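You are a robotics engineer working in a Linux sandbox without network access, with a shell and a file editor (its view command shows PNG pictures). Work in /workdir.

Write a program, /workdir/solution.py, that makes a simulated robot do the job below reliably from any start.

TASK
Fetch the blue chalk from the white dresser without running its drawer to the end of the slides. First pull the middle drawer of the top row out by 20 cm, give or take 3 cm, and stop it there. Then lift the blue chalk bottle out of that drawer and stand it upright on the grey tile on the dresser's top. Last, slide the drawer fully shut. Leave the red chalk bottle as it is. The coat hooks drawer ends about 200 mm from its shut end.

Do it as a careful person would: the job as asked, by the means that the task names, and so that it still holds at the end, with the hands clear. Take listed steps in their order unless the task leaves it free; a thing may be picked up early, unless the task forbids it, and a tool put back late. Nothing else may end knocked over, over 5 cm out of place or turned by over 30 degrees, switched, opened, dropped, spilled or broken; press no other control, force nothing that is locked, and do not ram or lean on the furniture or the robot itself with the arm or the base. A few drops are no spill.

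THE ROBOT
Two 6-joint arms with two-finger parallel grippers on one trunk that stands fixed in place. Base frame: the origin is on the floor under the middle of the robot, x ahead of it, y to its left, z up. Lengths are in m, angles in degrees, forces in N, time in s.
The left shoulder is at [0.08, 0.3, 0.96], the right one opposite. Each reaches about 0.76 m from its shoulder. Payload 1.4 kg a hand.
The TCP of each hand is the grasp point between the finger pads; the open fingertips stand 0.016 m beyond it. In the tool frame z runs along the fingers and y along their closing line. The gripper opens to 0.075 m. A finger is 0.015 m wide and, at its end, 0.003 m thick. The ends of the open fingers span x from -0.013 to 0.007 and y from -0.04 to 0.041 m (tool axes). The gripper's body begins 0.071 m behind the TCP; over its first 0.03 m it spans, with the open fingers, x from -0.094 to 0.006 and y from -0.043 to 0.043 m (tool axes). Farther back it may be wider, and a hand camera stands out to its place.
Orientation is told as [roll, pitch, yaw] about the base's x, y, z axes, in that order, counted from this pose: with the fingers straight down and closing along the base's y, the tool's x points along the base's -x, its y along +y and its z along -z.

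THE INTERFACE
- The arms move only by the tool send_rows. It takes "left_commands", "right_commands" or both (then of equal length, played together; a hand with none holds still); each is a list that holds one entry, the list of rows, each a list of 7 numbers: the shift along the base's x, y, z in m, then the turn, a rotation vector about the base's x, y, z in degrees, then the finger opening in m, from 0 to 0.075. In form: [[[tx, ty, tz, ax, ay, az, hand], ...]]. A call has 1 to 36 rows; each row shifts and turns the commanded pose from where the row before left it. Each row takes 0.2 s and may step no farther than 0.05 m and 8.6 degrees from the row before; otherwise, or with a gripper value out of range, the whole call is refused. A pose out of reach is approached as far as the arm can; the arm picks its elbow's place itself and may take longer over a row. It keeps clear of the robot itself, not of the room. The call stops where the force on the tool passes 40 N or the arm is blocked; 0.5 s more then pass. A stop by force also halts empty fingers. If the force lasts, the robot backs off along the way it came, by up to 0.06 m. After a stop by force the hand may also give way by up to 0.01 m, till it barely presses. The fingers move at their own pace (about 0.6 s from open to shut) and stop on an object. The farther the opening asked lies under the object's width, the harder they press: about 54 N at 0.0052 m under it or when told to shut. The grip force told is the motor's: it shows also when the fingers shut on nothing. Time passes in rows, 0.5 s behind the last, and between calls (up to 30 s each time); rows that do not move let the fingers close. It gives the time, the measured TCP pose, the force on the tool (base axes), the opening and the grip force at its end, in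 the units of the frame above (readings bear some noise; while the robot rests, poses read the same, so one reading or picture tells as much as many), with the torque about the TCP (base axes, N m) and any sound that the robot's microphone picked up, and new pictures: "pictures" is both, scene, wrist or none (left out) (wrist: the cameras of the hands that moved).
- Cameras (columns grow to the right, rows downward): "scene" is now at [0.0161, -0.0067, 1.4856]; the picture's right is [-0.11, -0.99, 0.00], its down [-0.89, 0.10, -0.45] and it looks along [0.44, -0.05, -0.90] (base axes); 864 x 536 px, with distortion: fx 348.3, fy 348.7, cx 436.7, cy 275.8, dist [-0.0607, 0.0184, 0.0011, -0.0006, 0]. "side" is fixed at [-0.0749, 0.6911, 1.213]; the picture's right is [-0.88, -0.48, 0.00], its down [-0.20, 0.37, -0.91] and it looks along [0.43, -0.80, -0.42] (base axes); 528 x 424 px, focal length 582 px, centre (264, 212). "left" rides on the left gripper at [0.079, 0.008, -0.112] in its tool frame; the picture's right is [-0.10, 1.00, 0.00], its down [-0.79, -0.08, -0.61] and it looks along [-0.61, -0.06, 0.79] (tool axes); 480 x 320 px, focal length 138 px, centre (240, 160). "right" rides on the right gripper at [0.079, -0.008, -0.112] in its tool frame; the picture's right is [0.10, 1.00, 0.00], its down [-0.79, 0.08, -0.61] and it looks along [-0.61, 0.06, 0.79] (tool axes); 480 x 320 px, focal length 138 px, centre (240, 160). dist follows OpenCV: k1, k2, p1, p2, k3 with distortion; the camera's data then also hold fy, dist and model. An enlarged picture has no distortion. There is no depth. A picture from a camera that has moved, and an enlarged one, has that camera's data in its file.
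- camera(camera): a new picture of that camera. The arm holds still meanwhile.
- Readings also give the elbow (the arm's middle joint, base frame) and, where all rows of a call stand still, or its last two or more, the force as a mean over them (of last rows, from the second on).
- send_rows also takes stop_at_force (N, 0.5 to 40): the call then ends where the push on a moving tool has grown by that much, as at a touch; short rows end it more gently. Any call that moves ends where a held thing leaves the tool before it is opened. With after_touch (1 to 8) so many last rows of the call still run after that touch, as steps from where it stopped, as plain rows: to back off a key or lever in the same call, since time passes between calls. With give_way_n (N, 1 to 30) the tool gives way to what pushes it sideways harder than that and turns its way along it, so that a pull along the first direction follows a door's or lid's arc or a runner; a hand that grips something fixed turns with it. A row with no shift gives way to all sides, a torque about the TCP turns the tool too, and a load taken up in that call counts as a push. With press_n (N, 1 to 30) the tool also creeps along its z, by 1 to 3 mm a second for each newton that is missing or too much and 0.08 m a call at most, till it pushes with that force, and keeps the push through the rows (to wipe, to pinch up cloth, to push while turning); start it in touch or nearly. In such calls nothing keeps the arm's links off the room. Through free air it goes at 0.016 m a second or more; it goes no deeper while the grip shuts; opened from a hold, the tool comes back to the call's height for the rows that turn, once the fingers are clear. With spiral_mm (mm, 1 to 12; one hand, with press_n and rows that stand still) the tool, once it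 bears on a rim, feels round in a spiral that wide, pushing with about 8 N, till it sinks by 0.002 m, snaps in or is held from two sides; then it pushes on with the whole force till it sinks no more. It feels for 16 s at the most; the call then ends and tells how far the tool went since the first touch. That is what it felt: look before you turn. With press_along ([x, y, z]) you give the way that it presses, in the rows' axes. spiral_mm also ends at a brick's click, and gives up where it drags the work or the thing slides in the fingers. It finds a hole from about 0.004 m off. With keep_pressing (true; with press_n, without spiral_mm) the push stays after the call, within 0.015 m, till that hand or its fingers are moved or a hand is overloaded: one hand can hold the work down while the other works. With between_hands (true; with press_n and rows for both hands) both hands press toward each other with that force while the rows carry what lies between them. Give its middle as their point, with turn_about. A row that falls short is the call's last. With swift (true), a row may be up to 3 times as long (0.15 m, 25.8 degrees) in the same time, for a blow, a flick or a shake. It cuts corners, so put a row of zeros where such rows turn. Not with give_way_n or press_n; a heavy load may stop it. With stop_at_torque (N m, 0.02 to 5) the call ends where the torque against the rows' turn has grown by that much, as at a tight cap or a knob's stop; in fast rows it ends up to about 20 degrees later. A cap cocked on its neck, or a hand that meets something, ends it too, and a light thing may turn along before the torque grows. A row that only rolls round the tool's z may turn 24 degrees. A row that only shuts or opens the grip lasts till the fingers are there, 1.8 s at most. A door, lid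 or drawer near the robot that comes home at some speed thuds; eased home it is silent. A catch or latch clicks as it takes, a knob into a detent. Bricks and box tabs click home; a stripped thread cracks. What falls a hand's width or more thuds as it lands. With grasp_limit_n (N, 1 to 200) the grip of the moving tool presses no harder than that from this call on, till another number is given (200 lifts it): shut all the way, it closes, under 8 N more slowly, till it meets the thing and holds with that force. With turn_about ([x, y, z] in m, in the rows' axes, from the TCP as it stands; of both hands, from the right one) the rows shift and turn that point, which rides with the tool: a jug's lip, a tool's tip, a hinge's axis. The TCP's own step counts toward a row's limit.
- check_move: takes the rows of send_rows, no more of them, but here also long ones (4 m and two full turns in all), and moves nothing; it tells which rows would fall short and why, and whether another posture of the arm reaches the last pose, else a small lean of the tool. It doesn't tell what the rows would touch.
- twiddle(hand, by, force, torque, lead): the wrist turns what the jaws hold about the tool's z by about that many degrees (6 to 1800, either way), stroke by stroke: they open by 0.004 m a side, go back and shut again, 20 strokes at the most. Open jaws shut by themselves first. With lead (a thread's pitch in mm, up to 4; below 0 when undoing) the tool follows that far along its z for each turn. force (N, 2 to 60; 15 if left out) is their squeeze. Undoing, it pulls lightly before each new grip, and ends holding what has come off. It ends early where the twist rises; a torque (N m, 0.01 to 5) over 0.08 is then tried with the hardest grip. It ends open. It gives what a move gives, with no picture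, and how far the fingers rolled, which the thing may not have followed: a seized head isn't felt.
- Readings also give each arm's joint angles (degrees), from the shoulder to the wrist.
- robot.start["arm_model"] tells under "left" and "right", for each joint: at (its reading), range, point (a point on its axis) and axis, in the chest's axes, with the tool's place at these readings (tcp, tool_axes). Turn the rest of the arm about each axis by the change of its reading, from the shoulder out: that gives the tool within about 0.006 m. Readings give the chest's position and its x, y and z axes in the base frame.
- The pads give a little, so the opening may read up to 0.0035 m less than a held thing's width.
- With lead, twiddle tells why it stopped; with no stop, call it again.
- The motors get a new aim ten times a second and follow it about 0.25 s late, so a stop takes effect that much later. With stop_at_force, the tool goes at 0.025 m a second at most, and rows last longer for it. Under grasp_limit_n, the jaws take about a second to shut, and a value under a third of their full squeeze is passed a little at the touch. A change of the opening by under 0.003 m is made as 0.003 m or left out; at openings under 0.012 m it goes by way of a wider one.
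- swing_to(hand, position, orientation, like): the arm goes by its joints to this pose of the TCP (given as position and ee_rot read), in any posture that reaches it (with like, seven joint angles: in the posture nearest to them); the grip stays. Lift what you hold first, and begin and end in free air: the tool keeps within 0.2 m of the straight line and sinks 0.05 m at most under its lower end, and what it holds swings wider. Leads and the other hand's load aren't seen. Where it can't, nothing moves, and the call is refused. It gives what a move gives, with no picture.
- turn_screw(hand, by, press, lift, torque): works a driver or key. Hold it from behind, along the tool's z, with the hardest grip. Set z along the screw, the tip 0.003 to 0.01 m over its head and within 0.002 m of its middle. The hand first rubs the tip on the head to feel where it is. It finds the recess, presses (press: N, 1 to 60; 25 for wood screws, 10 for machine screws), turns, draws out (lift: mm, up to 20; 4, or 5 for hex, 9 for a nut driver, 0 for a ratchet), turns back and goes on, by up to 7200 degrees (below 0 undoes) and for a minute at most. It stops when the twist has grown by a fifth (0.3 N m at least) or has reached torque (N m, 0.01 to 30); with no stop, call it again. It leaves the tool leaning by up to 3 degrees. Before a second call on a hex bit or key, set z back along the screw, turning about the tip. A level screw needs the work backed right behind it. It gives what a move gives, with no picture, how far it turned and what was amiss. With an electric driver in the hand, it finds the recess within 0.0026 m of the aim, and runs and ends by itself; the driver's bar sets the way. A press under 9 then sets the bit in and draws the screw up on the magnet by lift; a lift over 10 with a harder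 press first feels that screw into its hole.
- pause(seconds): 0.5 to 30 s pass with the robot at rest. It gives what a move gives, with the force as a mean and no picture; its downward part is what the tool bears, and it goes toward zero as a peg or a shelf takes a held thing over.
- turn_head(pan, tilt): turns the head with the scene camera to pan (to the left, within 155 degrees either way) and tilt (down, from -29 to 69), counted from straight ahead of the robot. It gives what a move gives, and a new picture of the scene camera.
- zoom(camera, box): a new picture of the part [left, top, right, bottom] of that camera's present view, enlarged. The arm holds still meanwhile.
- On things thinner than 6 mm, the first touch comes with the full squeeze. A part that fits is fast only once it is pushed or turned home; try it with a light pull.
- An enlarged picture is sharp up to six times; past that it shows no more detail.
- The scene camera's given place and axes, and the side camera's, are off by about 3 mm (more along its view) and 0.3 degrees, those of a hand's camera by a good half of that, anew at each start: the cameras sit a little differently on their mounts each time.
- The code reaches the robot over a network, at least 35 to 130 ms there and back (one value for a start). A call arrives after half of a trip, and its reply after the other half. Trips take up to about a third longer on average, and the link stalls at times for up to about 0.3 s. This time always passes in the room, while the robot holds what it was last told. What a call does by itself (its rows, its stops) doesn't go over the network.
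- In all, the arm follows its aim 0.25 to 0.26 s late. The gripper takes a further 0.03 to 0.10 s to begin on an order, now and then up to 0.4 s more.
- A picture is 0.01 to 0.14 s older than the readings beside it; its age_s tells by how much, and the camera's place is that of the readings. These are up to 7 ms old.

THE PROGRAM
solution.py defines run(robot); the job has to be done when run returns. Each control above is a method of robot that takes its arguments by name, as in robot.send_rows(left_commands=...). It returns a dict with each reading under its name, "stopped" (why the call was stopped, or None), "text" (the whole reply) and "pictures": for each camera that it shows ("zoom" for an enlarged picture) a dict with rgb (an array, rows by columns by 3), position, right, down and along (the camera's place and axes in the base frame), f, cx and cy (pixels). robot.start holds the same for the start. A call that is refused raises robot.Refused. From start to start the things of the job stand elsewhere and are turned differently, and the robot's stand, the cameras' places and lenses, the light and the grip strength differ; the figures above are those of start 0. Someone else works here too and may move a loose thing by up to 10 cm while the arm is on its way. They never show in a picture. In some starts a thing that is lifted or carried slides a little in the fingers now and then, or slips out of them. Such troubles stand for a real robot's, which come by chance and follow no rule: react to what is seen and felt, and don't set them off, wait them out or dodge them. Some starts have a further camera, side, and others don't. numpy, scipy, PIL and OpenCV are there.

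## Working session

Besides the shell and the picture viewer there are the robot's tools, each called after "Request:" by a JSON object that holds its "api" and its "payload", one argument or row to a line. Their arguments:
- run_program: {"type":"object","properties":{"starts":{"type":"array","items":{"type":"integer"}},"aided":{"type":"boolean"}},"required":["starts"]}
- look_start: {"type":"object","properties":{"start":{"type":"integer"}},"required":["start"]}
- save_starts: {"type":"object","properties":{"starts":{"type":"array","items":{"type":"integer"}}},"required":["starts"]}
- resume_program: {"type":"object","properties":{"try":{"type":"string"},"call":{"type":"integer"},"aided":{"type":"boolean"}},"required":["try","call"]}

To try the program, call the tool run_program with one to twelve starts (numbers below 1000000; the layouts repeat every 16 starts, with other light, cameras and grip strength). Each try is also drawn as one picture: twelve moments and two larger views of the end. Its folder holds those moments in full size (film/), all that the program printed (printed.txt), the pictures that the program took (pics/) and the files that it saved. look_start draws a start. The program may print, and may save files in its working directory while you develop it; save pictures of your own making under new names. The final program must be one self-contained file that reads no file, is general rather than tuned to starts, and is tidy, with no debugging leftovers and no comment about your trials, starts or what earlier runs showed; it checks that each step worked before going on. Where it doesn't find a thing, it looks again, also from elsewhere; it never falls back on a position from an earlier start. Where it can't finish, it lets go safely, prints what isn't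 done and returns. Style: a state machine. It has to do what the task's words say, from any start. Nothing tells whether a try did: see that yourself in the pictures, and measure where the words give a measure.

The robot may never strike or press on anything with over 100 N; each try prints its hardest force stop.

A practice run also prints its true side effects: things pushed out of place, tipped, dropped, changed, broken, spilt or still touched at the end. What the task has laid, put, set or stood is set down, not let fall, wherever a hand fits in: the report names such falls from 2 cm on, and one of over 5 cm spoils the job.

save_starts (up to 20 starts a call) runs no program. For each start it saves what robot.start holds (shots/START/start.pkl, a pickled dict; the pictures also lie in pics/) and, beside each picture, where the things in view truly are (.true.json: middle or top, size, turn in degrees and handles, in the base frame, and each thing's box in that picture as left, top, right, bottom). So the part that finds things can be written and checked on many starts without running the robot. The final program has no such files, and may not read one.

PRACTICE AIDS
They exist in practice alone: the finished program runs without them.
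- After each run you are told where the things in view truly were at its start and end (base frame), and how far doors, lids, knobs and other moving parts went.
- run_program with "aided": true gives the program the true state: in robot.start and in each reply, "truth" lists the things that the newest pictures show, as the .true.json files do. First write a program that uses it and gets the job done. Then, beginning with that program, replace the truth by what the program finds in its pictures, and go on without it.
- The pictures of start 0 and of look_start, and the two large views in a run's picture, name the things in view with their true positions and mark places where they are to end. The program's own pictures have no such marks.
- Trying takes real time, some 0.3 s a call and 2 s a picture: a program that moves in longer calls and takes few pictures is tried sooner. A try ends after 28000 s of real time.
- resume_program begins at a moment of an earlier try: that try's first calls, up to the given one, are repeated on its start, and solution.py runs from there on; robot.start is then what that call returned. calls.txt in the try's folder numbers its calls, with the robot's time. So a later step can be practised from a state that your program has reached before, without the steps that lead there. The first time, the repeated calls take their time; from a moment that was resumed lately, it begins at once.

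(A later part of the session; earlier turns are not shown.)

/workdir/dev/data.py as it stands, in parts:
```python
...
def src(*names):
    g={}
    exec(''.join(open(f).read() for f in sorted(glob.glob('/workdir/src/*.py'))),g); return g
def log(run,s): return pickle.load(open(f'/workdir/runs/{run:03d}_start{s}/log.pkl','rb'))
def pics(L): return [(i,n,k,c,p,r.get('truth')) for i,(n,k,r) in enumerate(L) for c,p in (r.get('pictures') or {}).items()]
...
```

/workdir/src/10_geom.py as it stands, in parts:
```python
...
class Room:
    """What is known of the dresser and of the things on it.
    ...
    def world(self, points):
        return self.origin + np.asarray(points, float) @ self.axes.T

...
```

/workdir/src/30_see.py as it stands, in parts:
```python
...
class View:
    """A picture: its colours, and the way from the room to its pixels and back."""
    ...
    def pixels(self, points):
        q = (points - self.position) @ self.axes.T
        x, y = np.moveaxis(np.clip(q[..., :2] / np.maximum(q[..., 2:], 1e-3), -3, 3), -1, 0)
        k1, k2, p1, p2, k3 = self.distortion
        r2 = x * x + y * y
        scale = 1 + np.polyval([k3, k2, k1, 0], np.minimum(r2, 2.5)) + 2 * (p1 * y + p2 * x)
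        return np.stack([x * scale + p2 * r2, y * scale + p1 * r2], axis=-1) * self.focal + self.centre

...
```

```bash
cd /workdir && cat src/30_see.py
```

```text
# --------------------------------------------------------------------------- sight

class View:
    """A picture: its colours, and the way from the room to its pixels and back."""

    def __init__(self, picture):
        self.position = np.array(picture["position"], float)
        self.axes = np.array([picture["right"], picture["down"], picture["along"]], float)
        self.focal = np.array([picture["f"], picture.get("fy", picture["f"])], float)
        self.centre = np.array([picture["cx"], picture["cy"]], float)
        self.distortion = np.array(picture.get("dist", np.zeros(5)), float)
        rgb = cv2.GaussianBlur(np.asarray(picture["rgb"], np.float32), (0, 0), 0.8)
        self.size = np.array(rgb.shape[1::-1])
        colour = np.log(rgb + 3)
        colour -= colour[..., 1:2]
        neutral = (np.abs(colour[..., 0] - colour[..., 2]) < 0.2) & (rgb[..., 1] > 50)
        if neutral.mean() > 0.03:
            colour -= np.median(colour[neutral], axis=0)
        self.light = rgb.mean(axis=-1)
        self.warmth = colour[..., 0] - colour[..., 2]
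        self.blueness = colour[..., 2]

    def wood(self):
        return (self.warmth > 0.2) & (self.warmth < 0.68)

    def brass(self):
        """How much each pixel looks like a thin yellow thing on a plain ground, from 0 to 1."""
        ground = cv2.morphologyEx(np.maximum(self.warmth, 0), cv2.MORPH_OPEN, np.ones((13, 13)))
        return np.clip((self.warmth - 2 * ground) / 0.5, 0, 1)

    def chalk_blue(self):
        """The patches of the bottle's deep blue, as rings of pixels."""
        blue = ndimage.binary_opening((self.warmth < -0.3) & (self.blueness > -0.4 * self.warmth), np.ones((3, 3)))
        labels, count = ndimage.label(blue)
        warmth, blueness = (ndimage.mean(image, labels, np.arange(1, count + 1)) for image in (self.warmth, self.blueness))
        return outlines(np.r_[False, (warmth < -0.42) & (blueness > -0.46 * warmth)][labels])[:20]

    def pixels(self, points):
        q = (points - self.position) @ self.axes.T
        x, y = np.moveaxis(np.clip(q[..., :2] / np.maximum(q[..., 2:], 1e-3), -3, 3), -1, 0)
        k1, k2, p1, p2, k3 = self.distortion
        r2 = x * x + y * y
        scale = 1 + np.polyval([k3, k2, k1, 0], np.minimum(r2, 2.5)) + 2 * (p1 * y + p2 * x)
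        return np.stack([x * scale + p2 * r2, y * scale + p1 * r2], axis=-1) * self.focal + self.centre

    def rays(self, pixels):
        flat = (np.asarray(pixels, float) - self.centre) / self.focal
        flat = cv2.undistortPoints(flat.reshape(-1, 1, 2), np.eye(3), self.distortion).reshape(-1, 2)
        return unit(np.c_[flat, np.ones(len(flat))] @ self.axes)

    def at_height(self, rays, z):
        return self.position + rays * (z - self.position[2]) / np.minimum(rays[..., 2:], -1e-3)

    def sample(self, image, points):
        """The image's values where the points appear; 0 outside the picture."""
        pixel = np.moveaxis(self.pixels(points), -1, 0)[::-1]
        return ndimage.map_coordinates(np.asarray(image, np.float32), pixel, order=1)

    def hidden(self, points, balls):
        """Which points lie outside the picture or behind one of the spheres."""
        pixel = self.pixels(points)
        hidden = ((pixel < 0) | (pixel > self.size - 1)).any(axis=-1)
        rays, depth = unit(points - self.position), np.linalg.norm(points - self.position, axis=-1)
        for ball in balls:
            offset = ball[:3] - self.position
            along = rays @ offset
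            hidden |= (along > 0) & (along < depth + ball[3]) & (offset @ offset - along ** 2 < ball[3] ** 2)
        return hidden


def outline_distance(position, rays, solids):
    """How far (in metres, at the solids) rays from a camera pass outside convex solids."""
    found = []
    for points in solids:
        sight = unit(points - position).mean(axis=0)
        frame = np.vstack([np.linalg.svd([sight])[2][1:], unit(sight)])
        corners, flat = (points - position) @ frame.T, rays @ frame.T
        depth = corners[:, 2].mean()
        corners, flat = (v[:, :2] / np.maximum(v[:, 2:], 1e-3) for v in (corners, flat))
        hull = corners[cv2.convexHull(corners.astype(np.float32), returnPoints=False).ravel()]
        normals = unit((np.roll(hull, -1, axis=0) - hull)[:, ::-1] * [1, -1] + 1e-12)
        found.append(depth * (flat @ normals.T - dot(hull, normals)).max(axis=1))
    return np.min(found, axis=0)


def fit_outline(view, pixels, solids, pivot, doubt):
    """Shift and turn solids about a pivot till their outline runs through the pixels.

    doubt holds the expected size of the shift (m) and of the turn (radians) along each base axis.
    Pixels may lie inside the outline, where something covers a part, but hardly outside it.
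    Returns the shift, the rotation matrix and the share of the pixels that lie on the outline.
    """
    rays = view.rays(pixels[::len(pixels) // 150 + 1])
    doubt = np.asarray(doubt, float)
    grain = max(0.0007, np.linalg.norm(pivot - view.position) / view.focal[0])

    def misses(x):
        turn = Rotation.from_rotvec(x[3:] * doubt[3:]).as_matrix()
        return outline_distance(view.position, rays, [pivot + x[:3] * doubt[:3] + (s - pivot) @ turn.T for s in solids])

    def residuals(x, reach):
        miss = misses(x)
        soft = np.where(miss > 0, 3 * reach, reach)
        return np.r_[miss / np.hypot(1, miss / soft) / reach, x]

    x = np.zeros(6)
    for reach in (12 * grain, 4 * grain, 1.5 * grain):
        x = least_squares(residuals, x, args=(reach,), diff_step=1e-3, xtol=1e-3, ftol=1e-4, max_nfev=25).x
    return x[:3] * doubt[:3], Rotation.from_rotvec(x[3:] * doubt[3:]).as_matrix(), np.mean(np.abs(misses(x)) < 2 * grain)


def outlines(mask):
    """The rings of pixels round a mask's patches, the largest first."""
    found = cv2.findContours(ndimage.binary_dilation(mask).astype(np.uint8), cv2.RETR_EXTERNAL, cv2.CHAIN_APPROX_NONE)[0]
    return [c[:, 0] for c in sorted(found, key=cv2.contourArea, reverse=True) if len(c) >= 16]


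def find_dresser(view):
    """The dresser, from its three rows of three handles under a wooden top; None if not seen."""
    brass, wood = view.brass(), view.wood()
    column, row, along = grid([-1, 0, 1], [0, 1, 2], np.linspace(-POST_SIDE, POST_SIDE, 5))
    bars = np.c_[0 * row, column * COLUMN_PITCH + along, HANDLE_Z - row * ROW_PITCH]
    depth, side = grid(np.linspace(0.05, 0.45, 4), np.linspace(-0.95, 0.95, 20))
    top, wood_expected = np.c_[depth, side, TOP_Z + 0 * side], np.where(np.abs(side) < TOP_HALF, 1, -1)

    def seen(image, local, poses):
        inward, left = level(poses[:, 2:]), level(poses[:, 2:] + 90)
        points = (poses * [1, 1, 0])[:, None] + inward * local[:, :1] + left * local[:, 1:2] + UP * local[:, 2:]
        return view.sample(image, points)

    patches = outlines(brass > 0.4)[:80]
    if not patches:
        return None
    places = view.at_height(view.rays([patch.mean(axis=0) for patch in patches]), HANDLE_Z)
    index, yaw = grid(range(len(places)), np.arange(-100, 101, 2))
    poses = np.c_[places[index.astype(int), :2], yaw]
    rating = seen(cv2.dilate(brass, np.ones((9, 9))), bars, poses).mean(axis=1)
    rating += 2 * (seen(wood, top, poses) * wood_expected).mean(axis=1)
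    pose = poses[np.argmax(rating)]
    for step in (0.003, 0.001):
        poses = pose + step * np.column_stack(grid(*[range(-6, 7)] * 3)) * [1, 1, 150]
        hits = seen(cv2.GaussianBlur(brass, (0, 0), 1.0), bars, poses)
        pose, hits = poses[np.argmax(hits.sum(axis=1))], hits[np.argmax(hits.sum(axis=1))]
    handles = hits.reshape(3, 3, -1).mean(axis=-1) > 0.25
    return Room(pose * [1, 1, 0], pose[2]) if handles.sum() >= 5 and handles[1, 0] else None


def rough_opening(view, room):
    """How far the drawer stands out, by where its handle shows; None if it doesn't."""
    openings = np.arange(-0.012, 0.34, 0.003)
    shape = [(0, y, HANDLE_Z) for y in np.linspace(-POST_SIDE, POST_SIDE, 7)]
    shape += [(x, y, HANDLE_Z) for x in (0.012, 0.024) for y in (-POST_SIDE, POST_SIDE)]
    hits = view.sample(view.brass(), room.world(shape) - room.inward * openings[:, None, None]).mean(axis=1)
    return openings[np.argmax(hits)] if hits.max() > 0.5 else None


def find_handle(view, room, opening, doubt):
    """The middle of the handle's bar, from a close view; None if it isn't seen."""
    middle = room.handle(opening)
    posts = [middle + room.left * side for side in (-POST_SIDE, POST_SIDE)]
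    solids = [cylinder(post, post + room.inward * FRONT, POST_RADIUS) for post in posts]
    solids.append(cylinder(middle - room.left * BAR_HALF, middle + room.left * BAR_HALF, BAR_RADIUS))
    for patch in outlines(view.warmth > 0.5)[:8]:
        if np.percentile(outline_distance(view.position, view.rays(patch), solids), 90) < 0.035:
            shift, _, share = fit_outline(view, patch, solids, middle, doubt)
            if share > 0.7 and np.ptp(view.rays(patch) @ room.left) * np.linalg.norm(middle - view.position) > 0.06:
                return middle + shift
    return None


def survey_top(view, room, covers):
    """Map what stands on the top; returns the tile, or None. Spheres in covers may hide parts."""
    shape = np.round((-2 * MAP_LOW * [0, 1] + [TOP_BACK - TOP_EDGE, 0]) / MAP_CELL).astype(int) + 1
    cells = MAP_LOW + MAP_CELL * np.moveaxis(np.indices(shape), 0, -1)
    points = room.world(np.dstack([cells, np.full(shape, TILE_Z)]))
    shown = ~view.hidden(points, covers)
    wood = shown & (view.sample(view.wood(), points) > 0.5)
    light, warmth = view.sample(view.light, points), view.sample(view.warmth, points)
    wood_light = ndimage.gaussian_filter(light * wood, 20) / np.maximum(ndimage.gaussian_filter(1.0 * wood, 20), 1e-6)
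    grey = shown & (np.abs(warmth) < 0.2) & (light > 0.3 * wood_light) & (light < TILE_SHADE * wood_light)
    tile = match_tile(grey, shown & ~grey, wood, points, room)

    standing = shown & ~(wood & (warmth > 0.68 * np.median(warmth[wood] if wood.any() else 0)))
    if tile is not None:
        standing &= tile.margin(points) < -0.012
    standing[:5], standing[-8:], standing[:, :5], standing[:, -5:] = False, False, False, False
    standing = ndimage.binary_closing(ndimage.binary_opening(standing, np.ones((3, 3))), np.ones((7, 7)))
    room.note_clutter(ndimage.binary_opening(standing, np.ones((7, 7))), shown)
    return tile


def match_tile(grey, other, wood, points, room):
    """The square of the tile's size that is most grey inside, with most wood around it."""
    reach = int((TILE_HALF + 0.012) * np.sqrt(2) / MAP_CELL) + 1
    offsets = MAP_CELL * np.dstack([*np.indices((2 * reach + 1,) * 2) - reach, np.zeros((2 * reach + 1,) * 2)])

    def total(mask, stencil):
        return cv2.filter2D(np.float32(mask), -1, np.float32(stencil), borderType=cv2.BORDER_CONSTANT)

    best, best_rating = None, 0.3
    for yaw in np.arange(0, 90, 3.0):
        margin = Tile(np.zeros(3), yaw).margin(offsets)
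        inside, around = margin > 0, (margin <= 0) & (margin > -0.012)
        rating = (total(1.0 * grey - 2.0 * other, inside) + total(1.0 * wood - 2.0 * grey, around)) / (margin > -0.012).sum()
        cell = np.unravel_index(np.argmax(rating), rating.shape)
        if rating[cell] > best_rating:
            best, best_rating = Tile(points[cell], room.yaw + yaw), rating[cell]
    return best


def hull_of(patches):
    """Evenly spaced pixels on the convex hull of some patches."""
    corners = cv2.convexHull(np.vstack(patches))[:, 0]
    corners = np.vstack([corners, corners[:1]])
    run = np.r_[0, np.cumsum(np.linalg.norm(np.diff(corners, axis=0), axis=1))]
    return np.column_stack([np.interp(np.linspace(0, run[-1], 120), run, column) for column in corners.T])


def fit_bottle(view, hull, guess, doubt):
    """The bottle near a guess whose blue body has this hull, and the share of the hull that agrees."""
    pivot = guess.at(GRIP_HEIGHT)
    shift, turn, share = fit_outline(view, hull, [guess.body()], pivot, doubt)
    return Bottle(pivot + shift + turn @ (guess.foot - pivot), turn @ guess.axis), share


def bottle_near(view, guess, doubt):
    """The blue bottle about where it is expected; None if it isn't seen there."""
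    patches = [patch for patch in view.chalk_blue()
               if np.percentile(outline_distance(view.position, view.rays(patch), [guess.body()]), 80) < 0.025]
    if not patches:
        return None
    bottle, share = fit_bottle(view, hull_of(patches), guess, doubt)
    return bottle if share > 0.45 else None


def blue_over(view, room, floor):
    """The blue patches that are seen in the drawer or on the top, as floor says."""
    return [patch for patch in view.chalk_blue() if sees_floor(view, room, floor, view.rays([patch.mean(axis=0)]))[0]]


def sees_floor(view, room, floor, rays):
    """Which rays go into the open drawer or over the top, as floor says."""
    if floor > FLOOR_Z:
        inward, side, _ = room.local(view.at_height(rays, TOP_Z)).T
        return (inward > TOP_EDGE - 0.01) & (np.abs(side) < 1.3 * TOP_HALF)
    inward, side, _ = room.local(view.at_height(rays, FRONT_TOP)).T
    return (inward > FRONT + 0.005 - room.opening) & (inward < TOP_EDGE) & (np.abs(side) < COLUMN_PITCH / 2)


def find_bottle(view, room, floor):
    """The blue bottle, standing or lying on the floor at this height; None if it isn't seen."""
    patches = blue_over(view, room, floor)
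    if not patches:
        return None
    places = view.at_height(view.rays([patch.mean(axis=0) for patch in patches]), floor + BOTTLE_RADIUS)
    sights = unit(places - view.position)
    apart = np.linalg.norm(sights - sights[0], axis=1) * np.linalg.norm(places[0] - view.position)
    hull = hull_of([patch for patch, distance in zip(patches, apart) if distance < BOTTLE_BODY])
    rays = view.rays(hull)

    rim = view.at_height(rays, floor + BOTTLE_BODY)
    away = unit((rim.mean(axis=0) - view.position) * [1, 1, 0])
    far = rim[rim @ away > (rim @ away).max() - 0.01].mean(axis=0)
    guesses = [Bottle(far - 0.85 * BOTTLE_RADIUS * away - BOTTLE_BODY * UP, UP)]
    flat = view.at_height(rays, floor + BOTTLE_RADIUS)
    middle = flat.mean(axis=0)
    length = np.linalg.svd(flat - middle)[2][0]
    guesses += [Bottle(middle + axis * (((flat - middle) @ axis).max() - BOTTLE_BODY - 0.005), axis) for axis in (length, -length)]

    white = (np.abs(view.warmth) < 0.25) & (view.light > 0.5 * np.median(view.light))
    best, best_rating = None, 0.85
    for guess in guesses:
        bottle, share = fit_bottle(view, hull, guess, [0.03, 0.03, 1e-4, 1e-4, 1e-4, 1e-4 if guess.upright() else 0.4])
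        nozzle = np.vstack([cylinder(*bottle.at(np.array([0.126, 0.134])), 0.007), cylinder(*bottle.at(np.array([0.14, 0.15])), 0.002)])
        shown = sees_floor(view, room, floor, unit(nozzle - view.position))
        rating = share + 0.6 * np.where(shown, view.sample(white, nozzle), 0.4).mean() + 0.1 * bottle.upright()
        if rating > best_rating:
            best, best_rating = bottle, rating
    return best
```

```bash
cd /workdir && cat dev/harness.py dev/t1.py dev/data.py dev/p7.py dev/mk.sh
```

```text
# ---- dev harness
import pickle, time
np.set_printoptions(precision=4, suppress=True, linewidth=200)
class Logged:
    def __init__(s, robot):
        s._r = robot; s.start = robot.start; s.Refused = robot.Refused; s.log = [('start', {}, robot.start)]; s.f = open('log.txt', 'w'); s.t0=time.process_time()
    def note(s, *a):
        print(*a, file=s.f, flush=True)
    def __getattr__(s, name):
        fn = getattr(s._r, name)
        def call(**k):
            r = fn(**k); s.log.append((name, k, r))
            if name == 'send_rows':
                for h in ('left', 'right'):
                    if h + '_commands' in k:
                        rows = np.array(k[h + '_commands'][0])
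                        extra = [l for l in r['text'].split('\n') if not l.startswith(('t:', 'left_', 'right_', 'chest', 'head', 'left joints', 'right joints'))]
                        s.note(f"  [{len(s.log)-1}] t{r['t']} {h[0]} n{len(rows)} d{(rows[:,:3].sum(0)*1000).round(0)} a{rows[:,3:6].sum(0).round(0)} g{rows[-1,6]:.3f} ->", r[h + '_position'], r[h + '_ee_rot'], 'F', r[h + '_force'], 'w', r[h + '_width'], r[h + '_grip_force'], r['stopped'] or '', extra or '')
            else: s.note(f"  [{len(s.log)-1}] {name}", k if name != 'check_move' else r['text'])
            return r
        return call
    def save(s):
        pickle.dump(s.log, open('log.pkl', 'wb'))
def run(robot):
    robot=Logged(robot)
    try: go(robot)
    finally: robot.save()
def run(robot):
    robot=Logged(robot)
    try: go(robot)
    finally: robot.save()
def go(robot):
    b=Body(robot)
    d=[t for t in robot.start['truth'] if t['name']=='coat hooks drawer'][0]; H=np.array(d['handles'][0]); n=-unit(d['axis'])
    room=Room(H*[1,1,0],np.degrees(np.arctan2(n[1],n[0])))
    def park(h):
        s=1 if h=='left' else -1
        az=np.clip(s*(room.yaw+s*40),25,100)*s
        return b.arms[h].base+level(az)*0.24, level_jaws(az,10.)
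    def travel(h,goal,step=.03):
        st=b.pose(h); b.aim[h]=st
        c=Checker(b.arms[h],room,b.grip[h],[]); t=time.process_time()
        top=max(st[0][2],goal[0][2])
        path=c.route(st,goal,[[([*st[0][:2],top],0),([*goal[0][:2],top],1)],[]])
        sl,g=c.margins(*path); robot.note('route',len(g),sl.min(),g.min(),time.process_time()-t)
        b.follow(h,*path,step)
    for h in HANDS:
        p,R=b.pose(h); base=b.arms[h].base
        b.glide(h,base+unit((p-base)*[1,1,0])*.25,R,.03); travel(h,park(h))
    az=np.degrees(np.arctan2(H[1],H[0]))
    if abs(H[0]-.462)<.001 and abs(H[1]+.05)<.001 or room.yaw>10:
        pass
    robot.turn_head(pan=az,tilt=57)
    def zoom(P,w):
        c=robot.log[-1][2]['pictures'].get('scene') or zoom.c; zoom.c=c
        X=P-c['position']; u=c['cx']+c['f']*(X@c['right'])/(X@c['along']); v=c['cy']+c['f']*(X@c['down'])/(X@c['along'])
        return robot.zoom(camera='scene',box=[int(u-w),int(v-w*.62),int(u+w),int(v+w*.62)])
    zoom(H,72)
    h=min(HANDS,key=lambda h:np.linalg.norm(b.arms[h].base-H)+(0.01 if h=='left' else 0)); side=1 if h=='left' else -1
    R=bar_jaws(room.yaw,35.,side,0.)
    b.set_grip(h,.034)
    travel(h,(H-R[:,2]*.055,R)); b.settle(h,H-R[:,2]*.055,R)
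    robot.zoom(camera=h,box=[90,20,390,220])
    b.glide(h,H-R[:,2]*.025,R,.008)
    robot.zoom(camera=h,box=[90,20,390,220])
    b.glide(h,H+R[:,2]*.002,R,.006); b.set_grip(h,0.)
    robot.zoom(camera=h,box=[90,20,390,220])
    p0=b.pose(h)[0]; c=Checker(b.arms[h],room,0.01,[])
    def tilt_for(p,margin=0.):
        t=np.arange(35,-6,-1.); Rs=bar_jaws(room.yaw,t,np.full(len(t),side),0*t); _,ce,r=c.spheres(p+0*Rs[...,0],Rs)
        ok=(box_distance(ce,*PLATE_BOX)-r).min(-1)>margin
        return t[np.argmax(ok)] if ok.any() else t[-1]
    J=lambda t:bar_jaws(room.yaw,t,side,0.)
    b.nudge(h,-n*.07,.008)
    lag=(b.pose(h)[0]-b.aim[h][0])@n; robot.note('T lag',lag,b.force(h)@n)
    t=max(tilt_for(p0-n*(.2+1.5*lag+.003)),13-250*lag); robot.note('tilt',t)
    b.glide(h,b.aim[h][0]-n*.06,J(t),.01)
    for i in range(8):
        done=(p0-b.pose(h)[0])@n-.0004*(b.force(h)@n)
        if done>.196: break
        p=b.aim[h][0]-n*min(.2-done,.07)
        while not b.can_follow(h,[p],[J(t)]) and t>-4: t-=2
        if t<=-4: break
        b.glide(h,p,J(t),.008)
    robot.note('T pulled',(p0-b.pose(h)[0])@n,b.force(h)@n,t); room.opening=.2
    p,R=b.pose(h); t=max(min(tilt_for(p,.003),30),15); b.glide(h,p,J(t),.008); robot.note('T unloaded',(p0-b.pose(h)[0])@n,b.force(h)@n,t)
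    b.set_grip(h,.028)
    p,R=b.pose(h); b.nudge(h,unit(-R[:,2]+UP*.5)*.045,.008)
    travel(h,park(h)); b.set_grip(h,.075)
    robot.turn_head(pan=az,tilt=57)
    zoom(H-n*.2,72)
    r=zoom(H-n*.05,110)
    for t in r['truth']:
        if t['name'] in('coat hook','chalk bottle') and t['centre'][2]<.8: robot.note('T',t['name'],room.local(np.array(t['centre'])),t['tilt'])
        if t['name']=='coat hooks drawer': robot.note('T open',t['now'])
import pickle,glob,numpy as np,sys,cv2
sys.path.insert(0,'/workdir/dev')
def src(*names):
    g={}
    exec(''.join(open(f).read() for f in sorted(glob.glob('/workdir/src/*.py'))),g); return g
def log(run,s): return pickle.load(open(f'/workdir/runs/{run:03d}_start{s}/log.pkl','rb'))
def pics(L): return [(i,n,k,c,p,r.get('truth')) for i,(n,k,r) in enumerate(L) for c,p in (r.get('pictures') or {}).items()]
S8=[0,1,3,4,5,6,7,8,9,10,11,12]
np.set_printoptions(precision=3,suppress=True,linewidth=200)
from data import *; import kin,time
g=src(); globals().update(g)
class R: pass
def desc(c,h,room):
    sl,gp=c.margins(h.p,h.axes); z=h.axes[:,2]; y=h.axes[:,1]
    return f"{h.hand[0]} at{room.local(h.p).round(3)} az{np.degrees(np.arctan2(y[1],y[0]))-90:.0f} tilt{np.degrees(np.arccos(-z[2])):.0f} way{(h.way@h.axes)[0]:.1f} slack{sl:.0f} gap{gp*1000:.0f}"
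for s in S8:
    L=log(8,s); P=pics(L)[-8:]; r=R(); r.start=L[0][2]; b=Body(r); b.reading=L[P[5][0]][2]
    v=View(P[5][4]); room=find_dresser(View(P[0][4])); room.opening=.2
    room.tile=survey_top(v,room,np.vstack([b.spheres(h) for h in HANDS])+[0,0,0,.02])
    bo=find_bottle(View(P[7][4]),room,FLOOR_Z); t=time.time()
    ch={h:Checker(b.arms[h],room,WIDE_OPEN,[]) for h in HANDS}; pl=Planner(ch,room); print(s,'plan time',round(time.time()-t,1))
    for k in range(3):
        gs=pl.grasps(bo)
        if not gs: print('none'); break
        h=gs[0]; held=bo.in_tool(h.p,h.axes); st=pl.stand(h.hand,held); bo=held.in_base(st.p,st.axes); off=np.linalg.norm(bo.foot-room.tile.middle)
        print('   ',desc(ch[h.hand],h,room),'->',desc(ch[h.hand],st,room),f'off {off:.3f}')
        if off<.06: break
#!/bin/bash
cd /workdir; if [ -z "$1" ]; then cat src/*.py > solution.py; else cat src/*.py dev/harness.py "$@" > solution.py; fi; python3 -c "import ast;ast.parse(open('solution.py').read())"
```

View /workdir/dev/a.png

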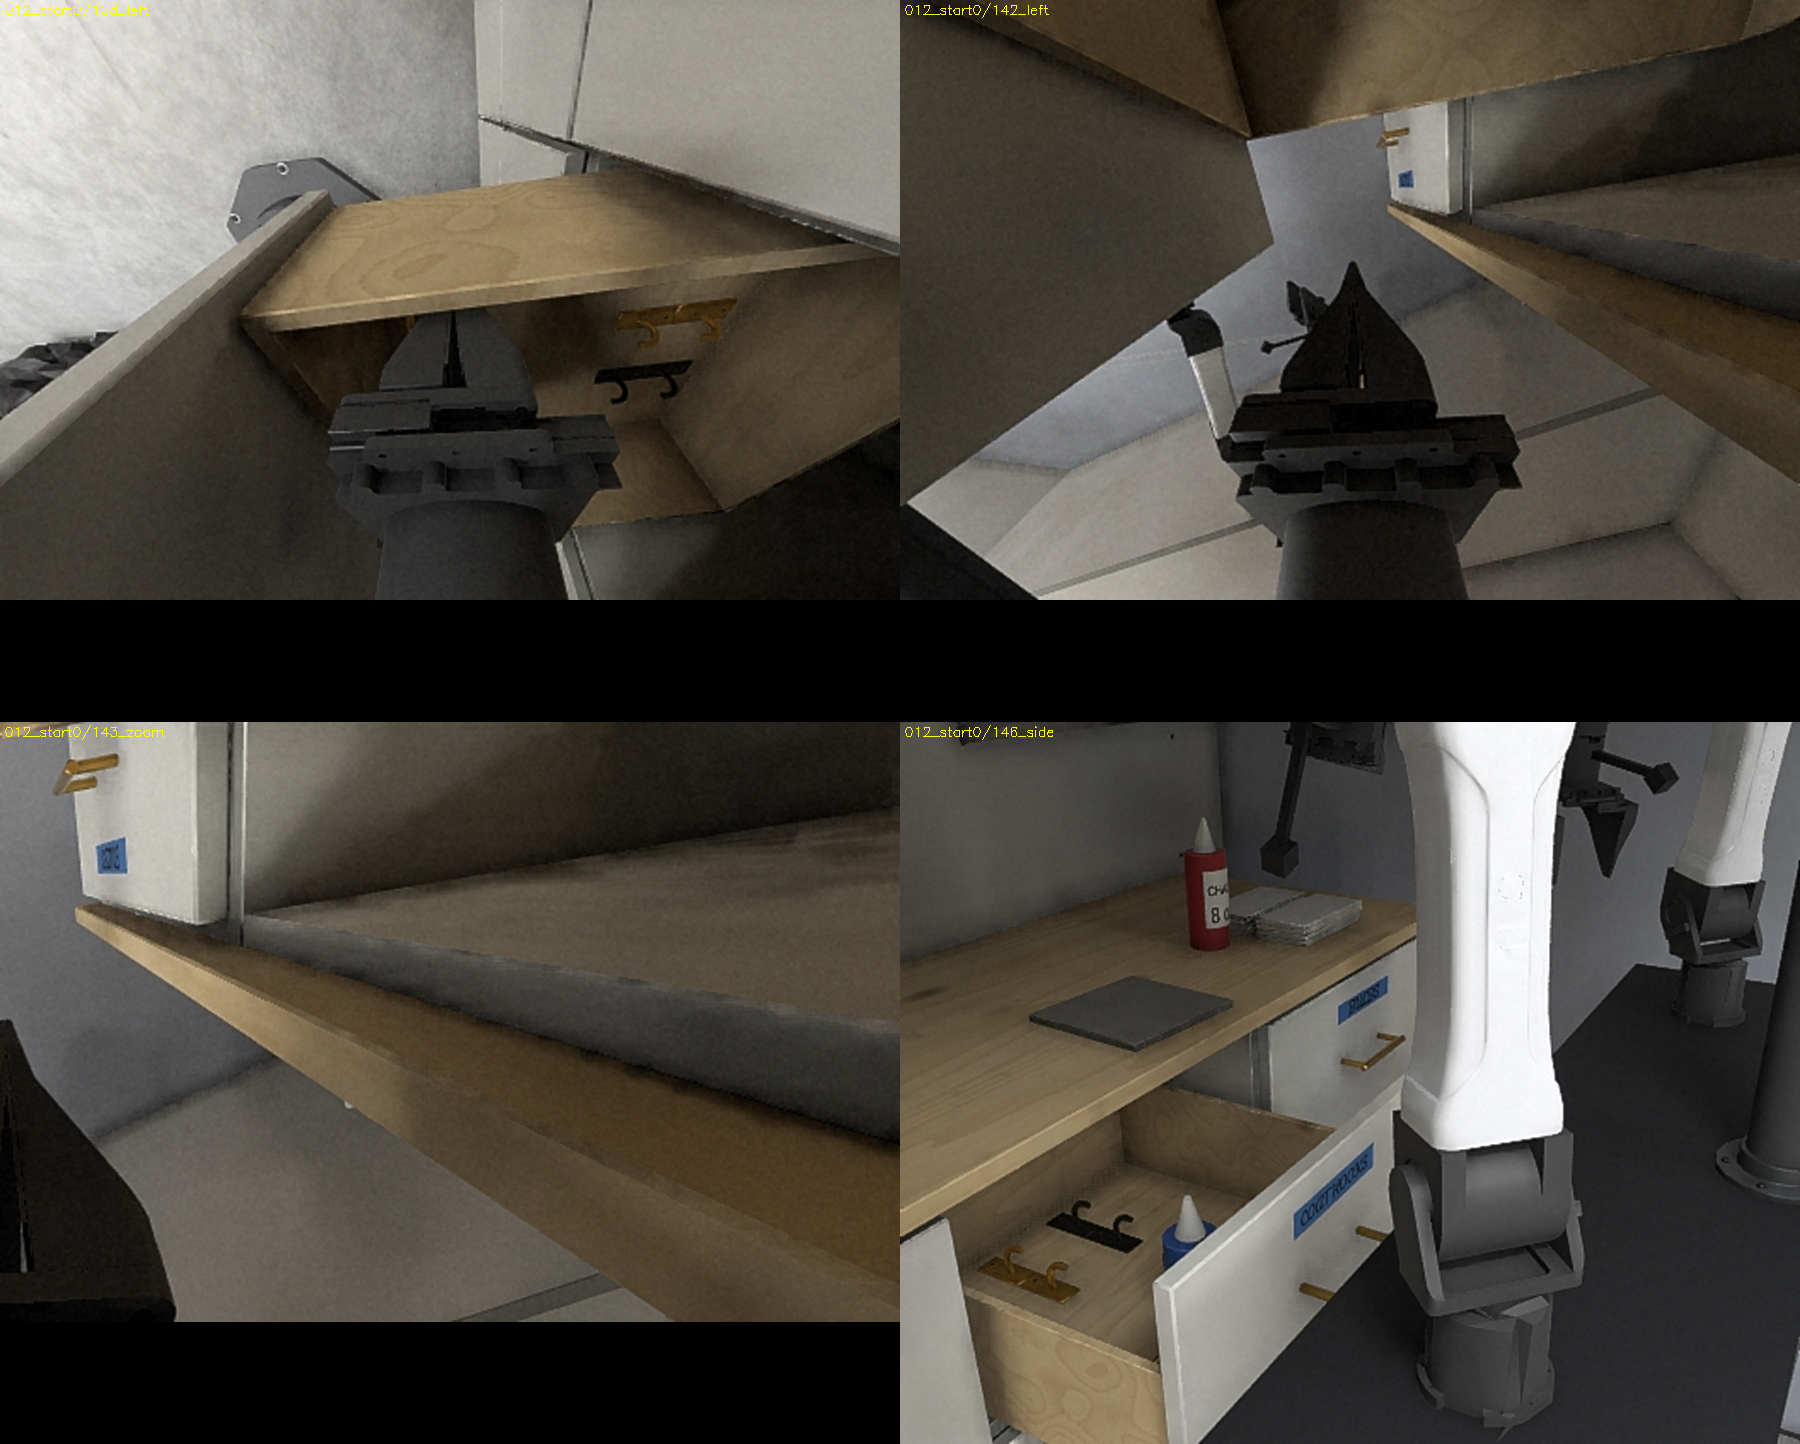

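```bash
cd /workdir && ls runs runs/012_start0 runs/012_start0/pics runs/008_start0/pics; cat dev/t5.py dev/p8.py; nproc; free -g
```

```text
runs:
002_start2
003_start0
003_start10
003_start2
003_start7
004_start7
005_start10
005_start6
006_start13
007_start12
008_start0
008_start1
008_start10
008_start11
008_start12
008_start3
008_start4
008_start5
008_start6
008_start7
008_start8
008_start9
009_start0
010_start0
011_start0
012_start0

runs/008_start0/pics:
000_left.json
000_left.png
000_right.json
000_right.png
000_scene.json
000_scene.png
000_side.json
000_side.png
006_scene.json
006_scene.png
007_zoom.json
007_zoom.png
012_zoom.json
012_zoom.png
014_zoom.json
014_zoom.png
018_zoom.json
018_zoom.png
035_scene.json
035_scene.png
036_zoom.json
036_zoom.png
037_zoom.json
037_zoom.png

runs/012_start0:
calls.txt
film
film.png
log.pkl
log.txt
pics
printed.txt
solution.py

runs/012_start0/pics:
039_zoom.json
039_zoom.png
058_left.json
058_left.png
076_left.json
076_left.png
108_left.json
108_left.png
135_left.json
135_left.png
142_left.json
142_left.png
143_zoom.json
143_zoom.png
146_side.json
146_side.png
def go(robot):
    robot.start={**pickle.load(open('/workdir/shots/0/start.pkl','rb')),**robot.pause(seconds=.5)}
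    b=Body(robot)
    room=Room([.462,.05,0],0.); n=room.inward; h='left'; b.set_grip(h,0.)
    def probe(name,start,d,R,N=14):
        b.glide(h,room.world([*room.local(b.aim[h][0])[:2],.92]),b.aim[h][1],.03)
        b.glide(h,room.world([*start[:2],.92]),R,.03); b.glide(h,room.world(start),R,.02); b.settle(h,room.world(start),R); o=[]
        for i in range(N):
            b.nudge(h,np.array(d)*.004,.005); o.append((b.aim[h][0]-b.pose(h)[0])@d)
            if o[-1]>o[0]+.007: break
        robot.note('T',name,room.local(b.pose(h)[0]),(np.array(o)*1000).round(0)); robot.camera(camera=h)
        b.glide(h,room.world(start),R,.02)
    R=level_jaws(-90.,0.)
    probe('top',[.04,.15,.88],[0,0,-1],R)
    probe('front top',[-.158,.12,.85],[0,0,-1],R)
    probe('side top',[-.06,.185,.76],[0,0,-1],R,20)
    probe('inner top',[-.06,.12,.76],[-1,0,0],R,20)
    R=level_jaws(-90.,75.)
    b.glide(h,room.world([-.06,.12,.93]),b.aim[h][1],.02); b.glide(h,room.world([-.06,-.06,.93]),R,.02); b.glide(h,room.world([-.06,-.06,.80]),R,.02); robot.camera(camera=h); robot.zoom(camera=h,box=[240,60,480,220])
    b.glide(h,room.world([-.06,-.06,.95]),R,.02); b.glide(h,room.world([-.12,-.15,1.1]),R,.03)
    robot.camera(camera='side')
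from data import *; import kin,time
g=src(); globals().update(g)
class R: pass
for s in S8:
    L=log(8,s); P=pics(L)[-8:]; r=R(); r.start=L[0][2]; b=Body(r)
    room=find_dresser(View(P[0][4])); room.opening=.2
    bo=find_bottle(View(P[7][4]),room,FLOOR_Z)
    print(s,room.origin,room.local(bo.foot))
    az,ti=grid(np.arange(-180,180,7.5),np.arange(-20,86,5))
    for h in HANDS:
        c=Checker(b.arms[h],room,WIDE_OPEN,[]); ax=level_jaws(az,ti); p=bo.at(GRIP_HEIGHT)+0*ax[...,0]
        sl,gp=c.gaps(p,ax); m=np.where(sl>0,gp.min(-1),-1); cost,way=c.holds(p,ax)
        o=[]
        for lo,hi in((-20,0),(5,20),(25,40),(45,60),(65,85)):
            i=np.argmax(np.where((ti>=lo)&(ti<=hi),m,-2)); o.append(f"az{az[i]:.0f},t{ti[i]:.0f}: {m[i]*1000:.0f} #{gp[i].argmin()-9} c{cost[i]:.2f}" if m[i]>-.03 else '-')
        print('   ',h[0],' | '.join(o))
print(hand_spheres(.075))
2
               total        used        free      shared  buff/cache   available
Mem:               3           0           3           0           0           3
Swap:              0           0           0
```

```bash
cd /workdir && cat > dev/p9.py <<'EOF'
from data import *
g=src(); globals().update(g)
L=log(12,0); P=pics(L)
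side=[p for p in P if p[3]=='side'][-1]
v=View(side[4]); room=Room([.462,.05,0],0.)
print([ (t['name'],t.get('now')) for t in side[5] if 'drawer' in t['name']])
im=cv2.resize(side[4]['rgb'][:,:,::-1],None,fx=3,fy=3,interpolation=cv2.INTER_CUBIC)
def line(a,b,c):
    p=(v.pixels(room.world([a,b]))+.5)*3-.5
    cv2.line(im,tuple(p[0].round().astype(int)),tuple(p[1].round().astype(int)),c,1,cv2.LINE_AA)
o=.197
for z,c in((.70,(0,0,255)),(.72,(0,255,0)),(.74,(255,0,0))):
    for l in(-.19,.19): line([.053-o,l,z],[.1,l,z],c)
line([.034-o,-.216,.808],[.034-o,.216,.808],(0,255,255)); line([.034-o,.216,.808],[.034-o,.216,.58],(0,255,255))
line([.026,-.6,.84],[.026,.6,.84],(0,255,255))
for l in(-.178,): line([.053-o,l,.593],[.3,l,.593],(255,255,0))
cv2.imwrite('dev/a.png',im[450:,:1000])
v2=[p for p in pics(log(8,0))][-1]; v=View(v2[4]); im=cv2.resize(v2[4]['rgb'][:,:,::-1],None,fx=3,fy=3,interpolation=cv2.INTER_CUBIC)
for z,c in((.70,(0,0,255)),(.72,(0,255,0)),(.74,(255,0,0))):
    for l in(-.19,.19): line([.053-o,l,z],[.1,l,z],c)
line([.034-o,-.216,.808],[.034-o,.216,.808],(0,255,255));line([.026,-.6,.84],[.026,.6,.84],(0,255,255))
for l in(-.178,.178): line([.053-o,l,.593],[.3,l,.593],(255,255,0))
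cv2.imwrite('dev/b.png',cv2.resize(im,None,fx=.6,fy=.6,interpolation=cv2.INTER_AREA))
EOF
python3 dev/p9.py
```

```text
[('coat hooks drawer', 0.2022)]
```

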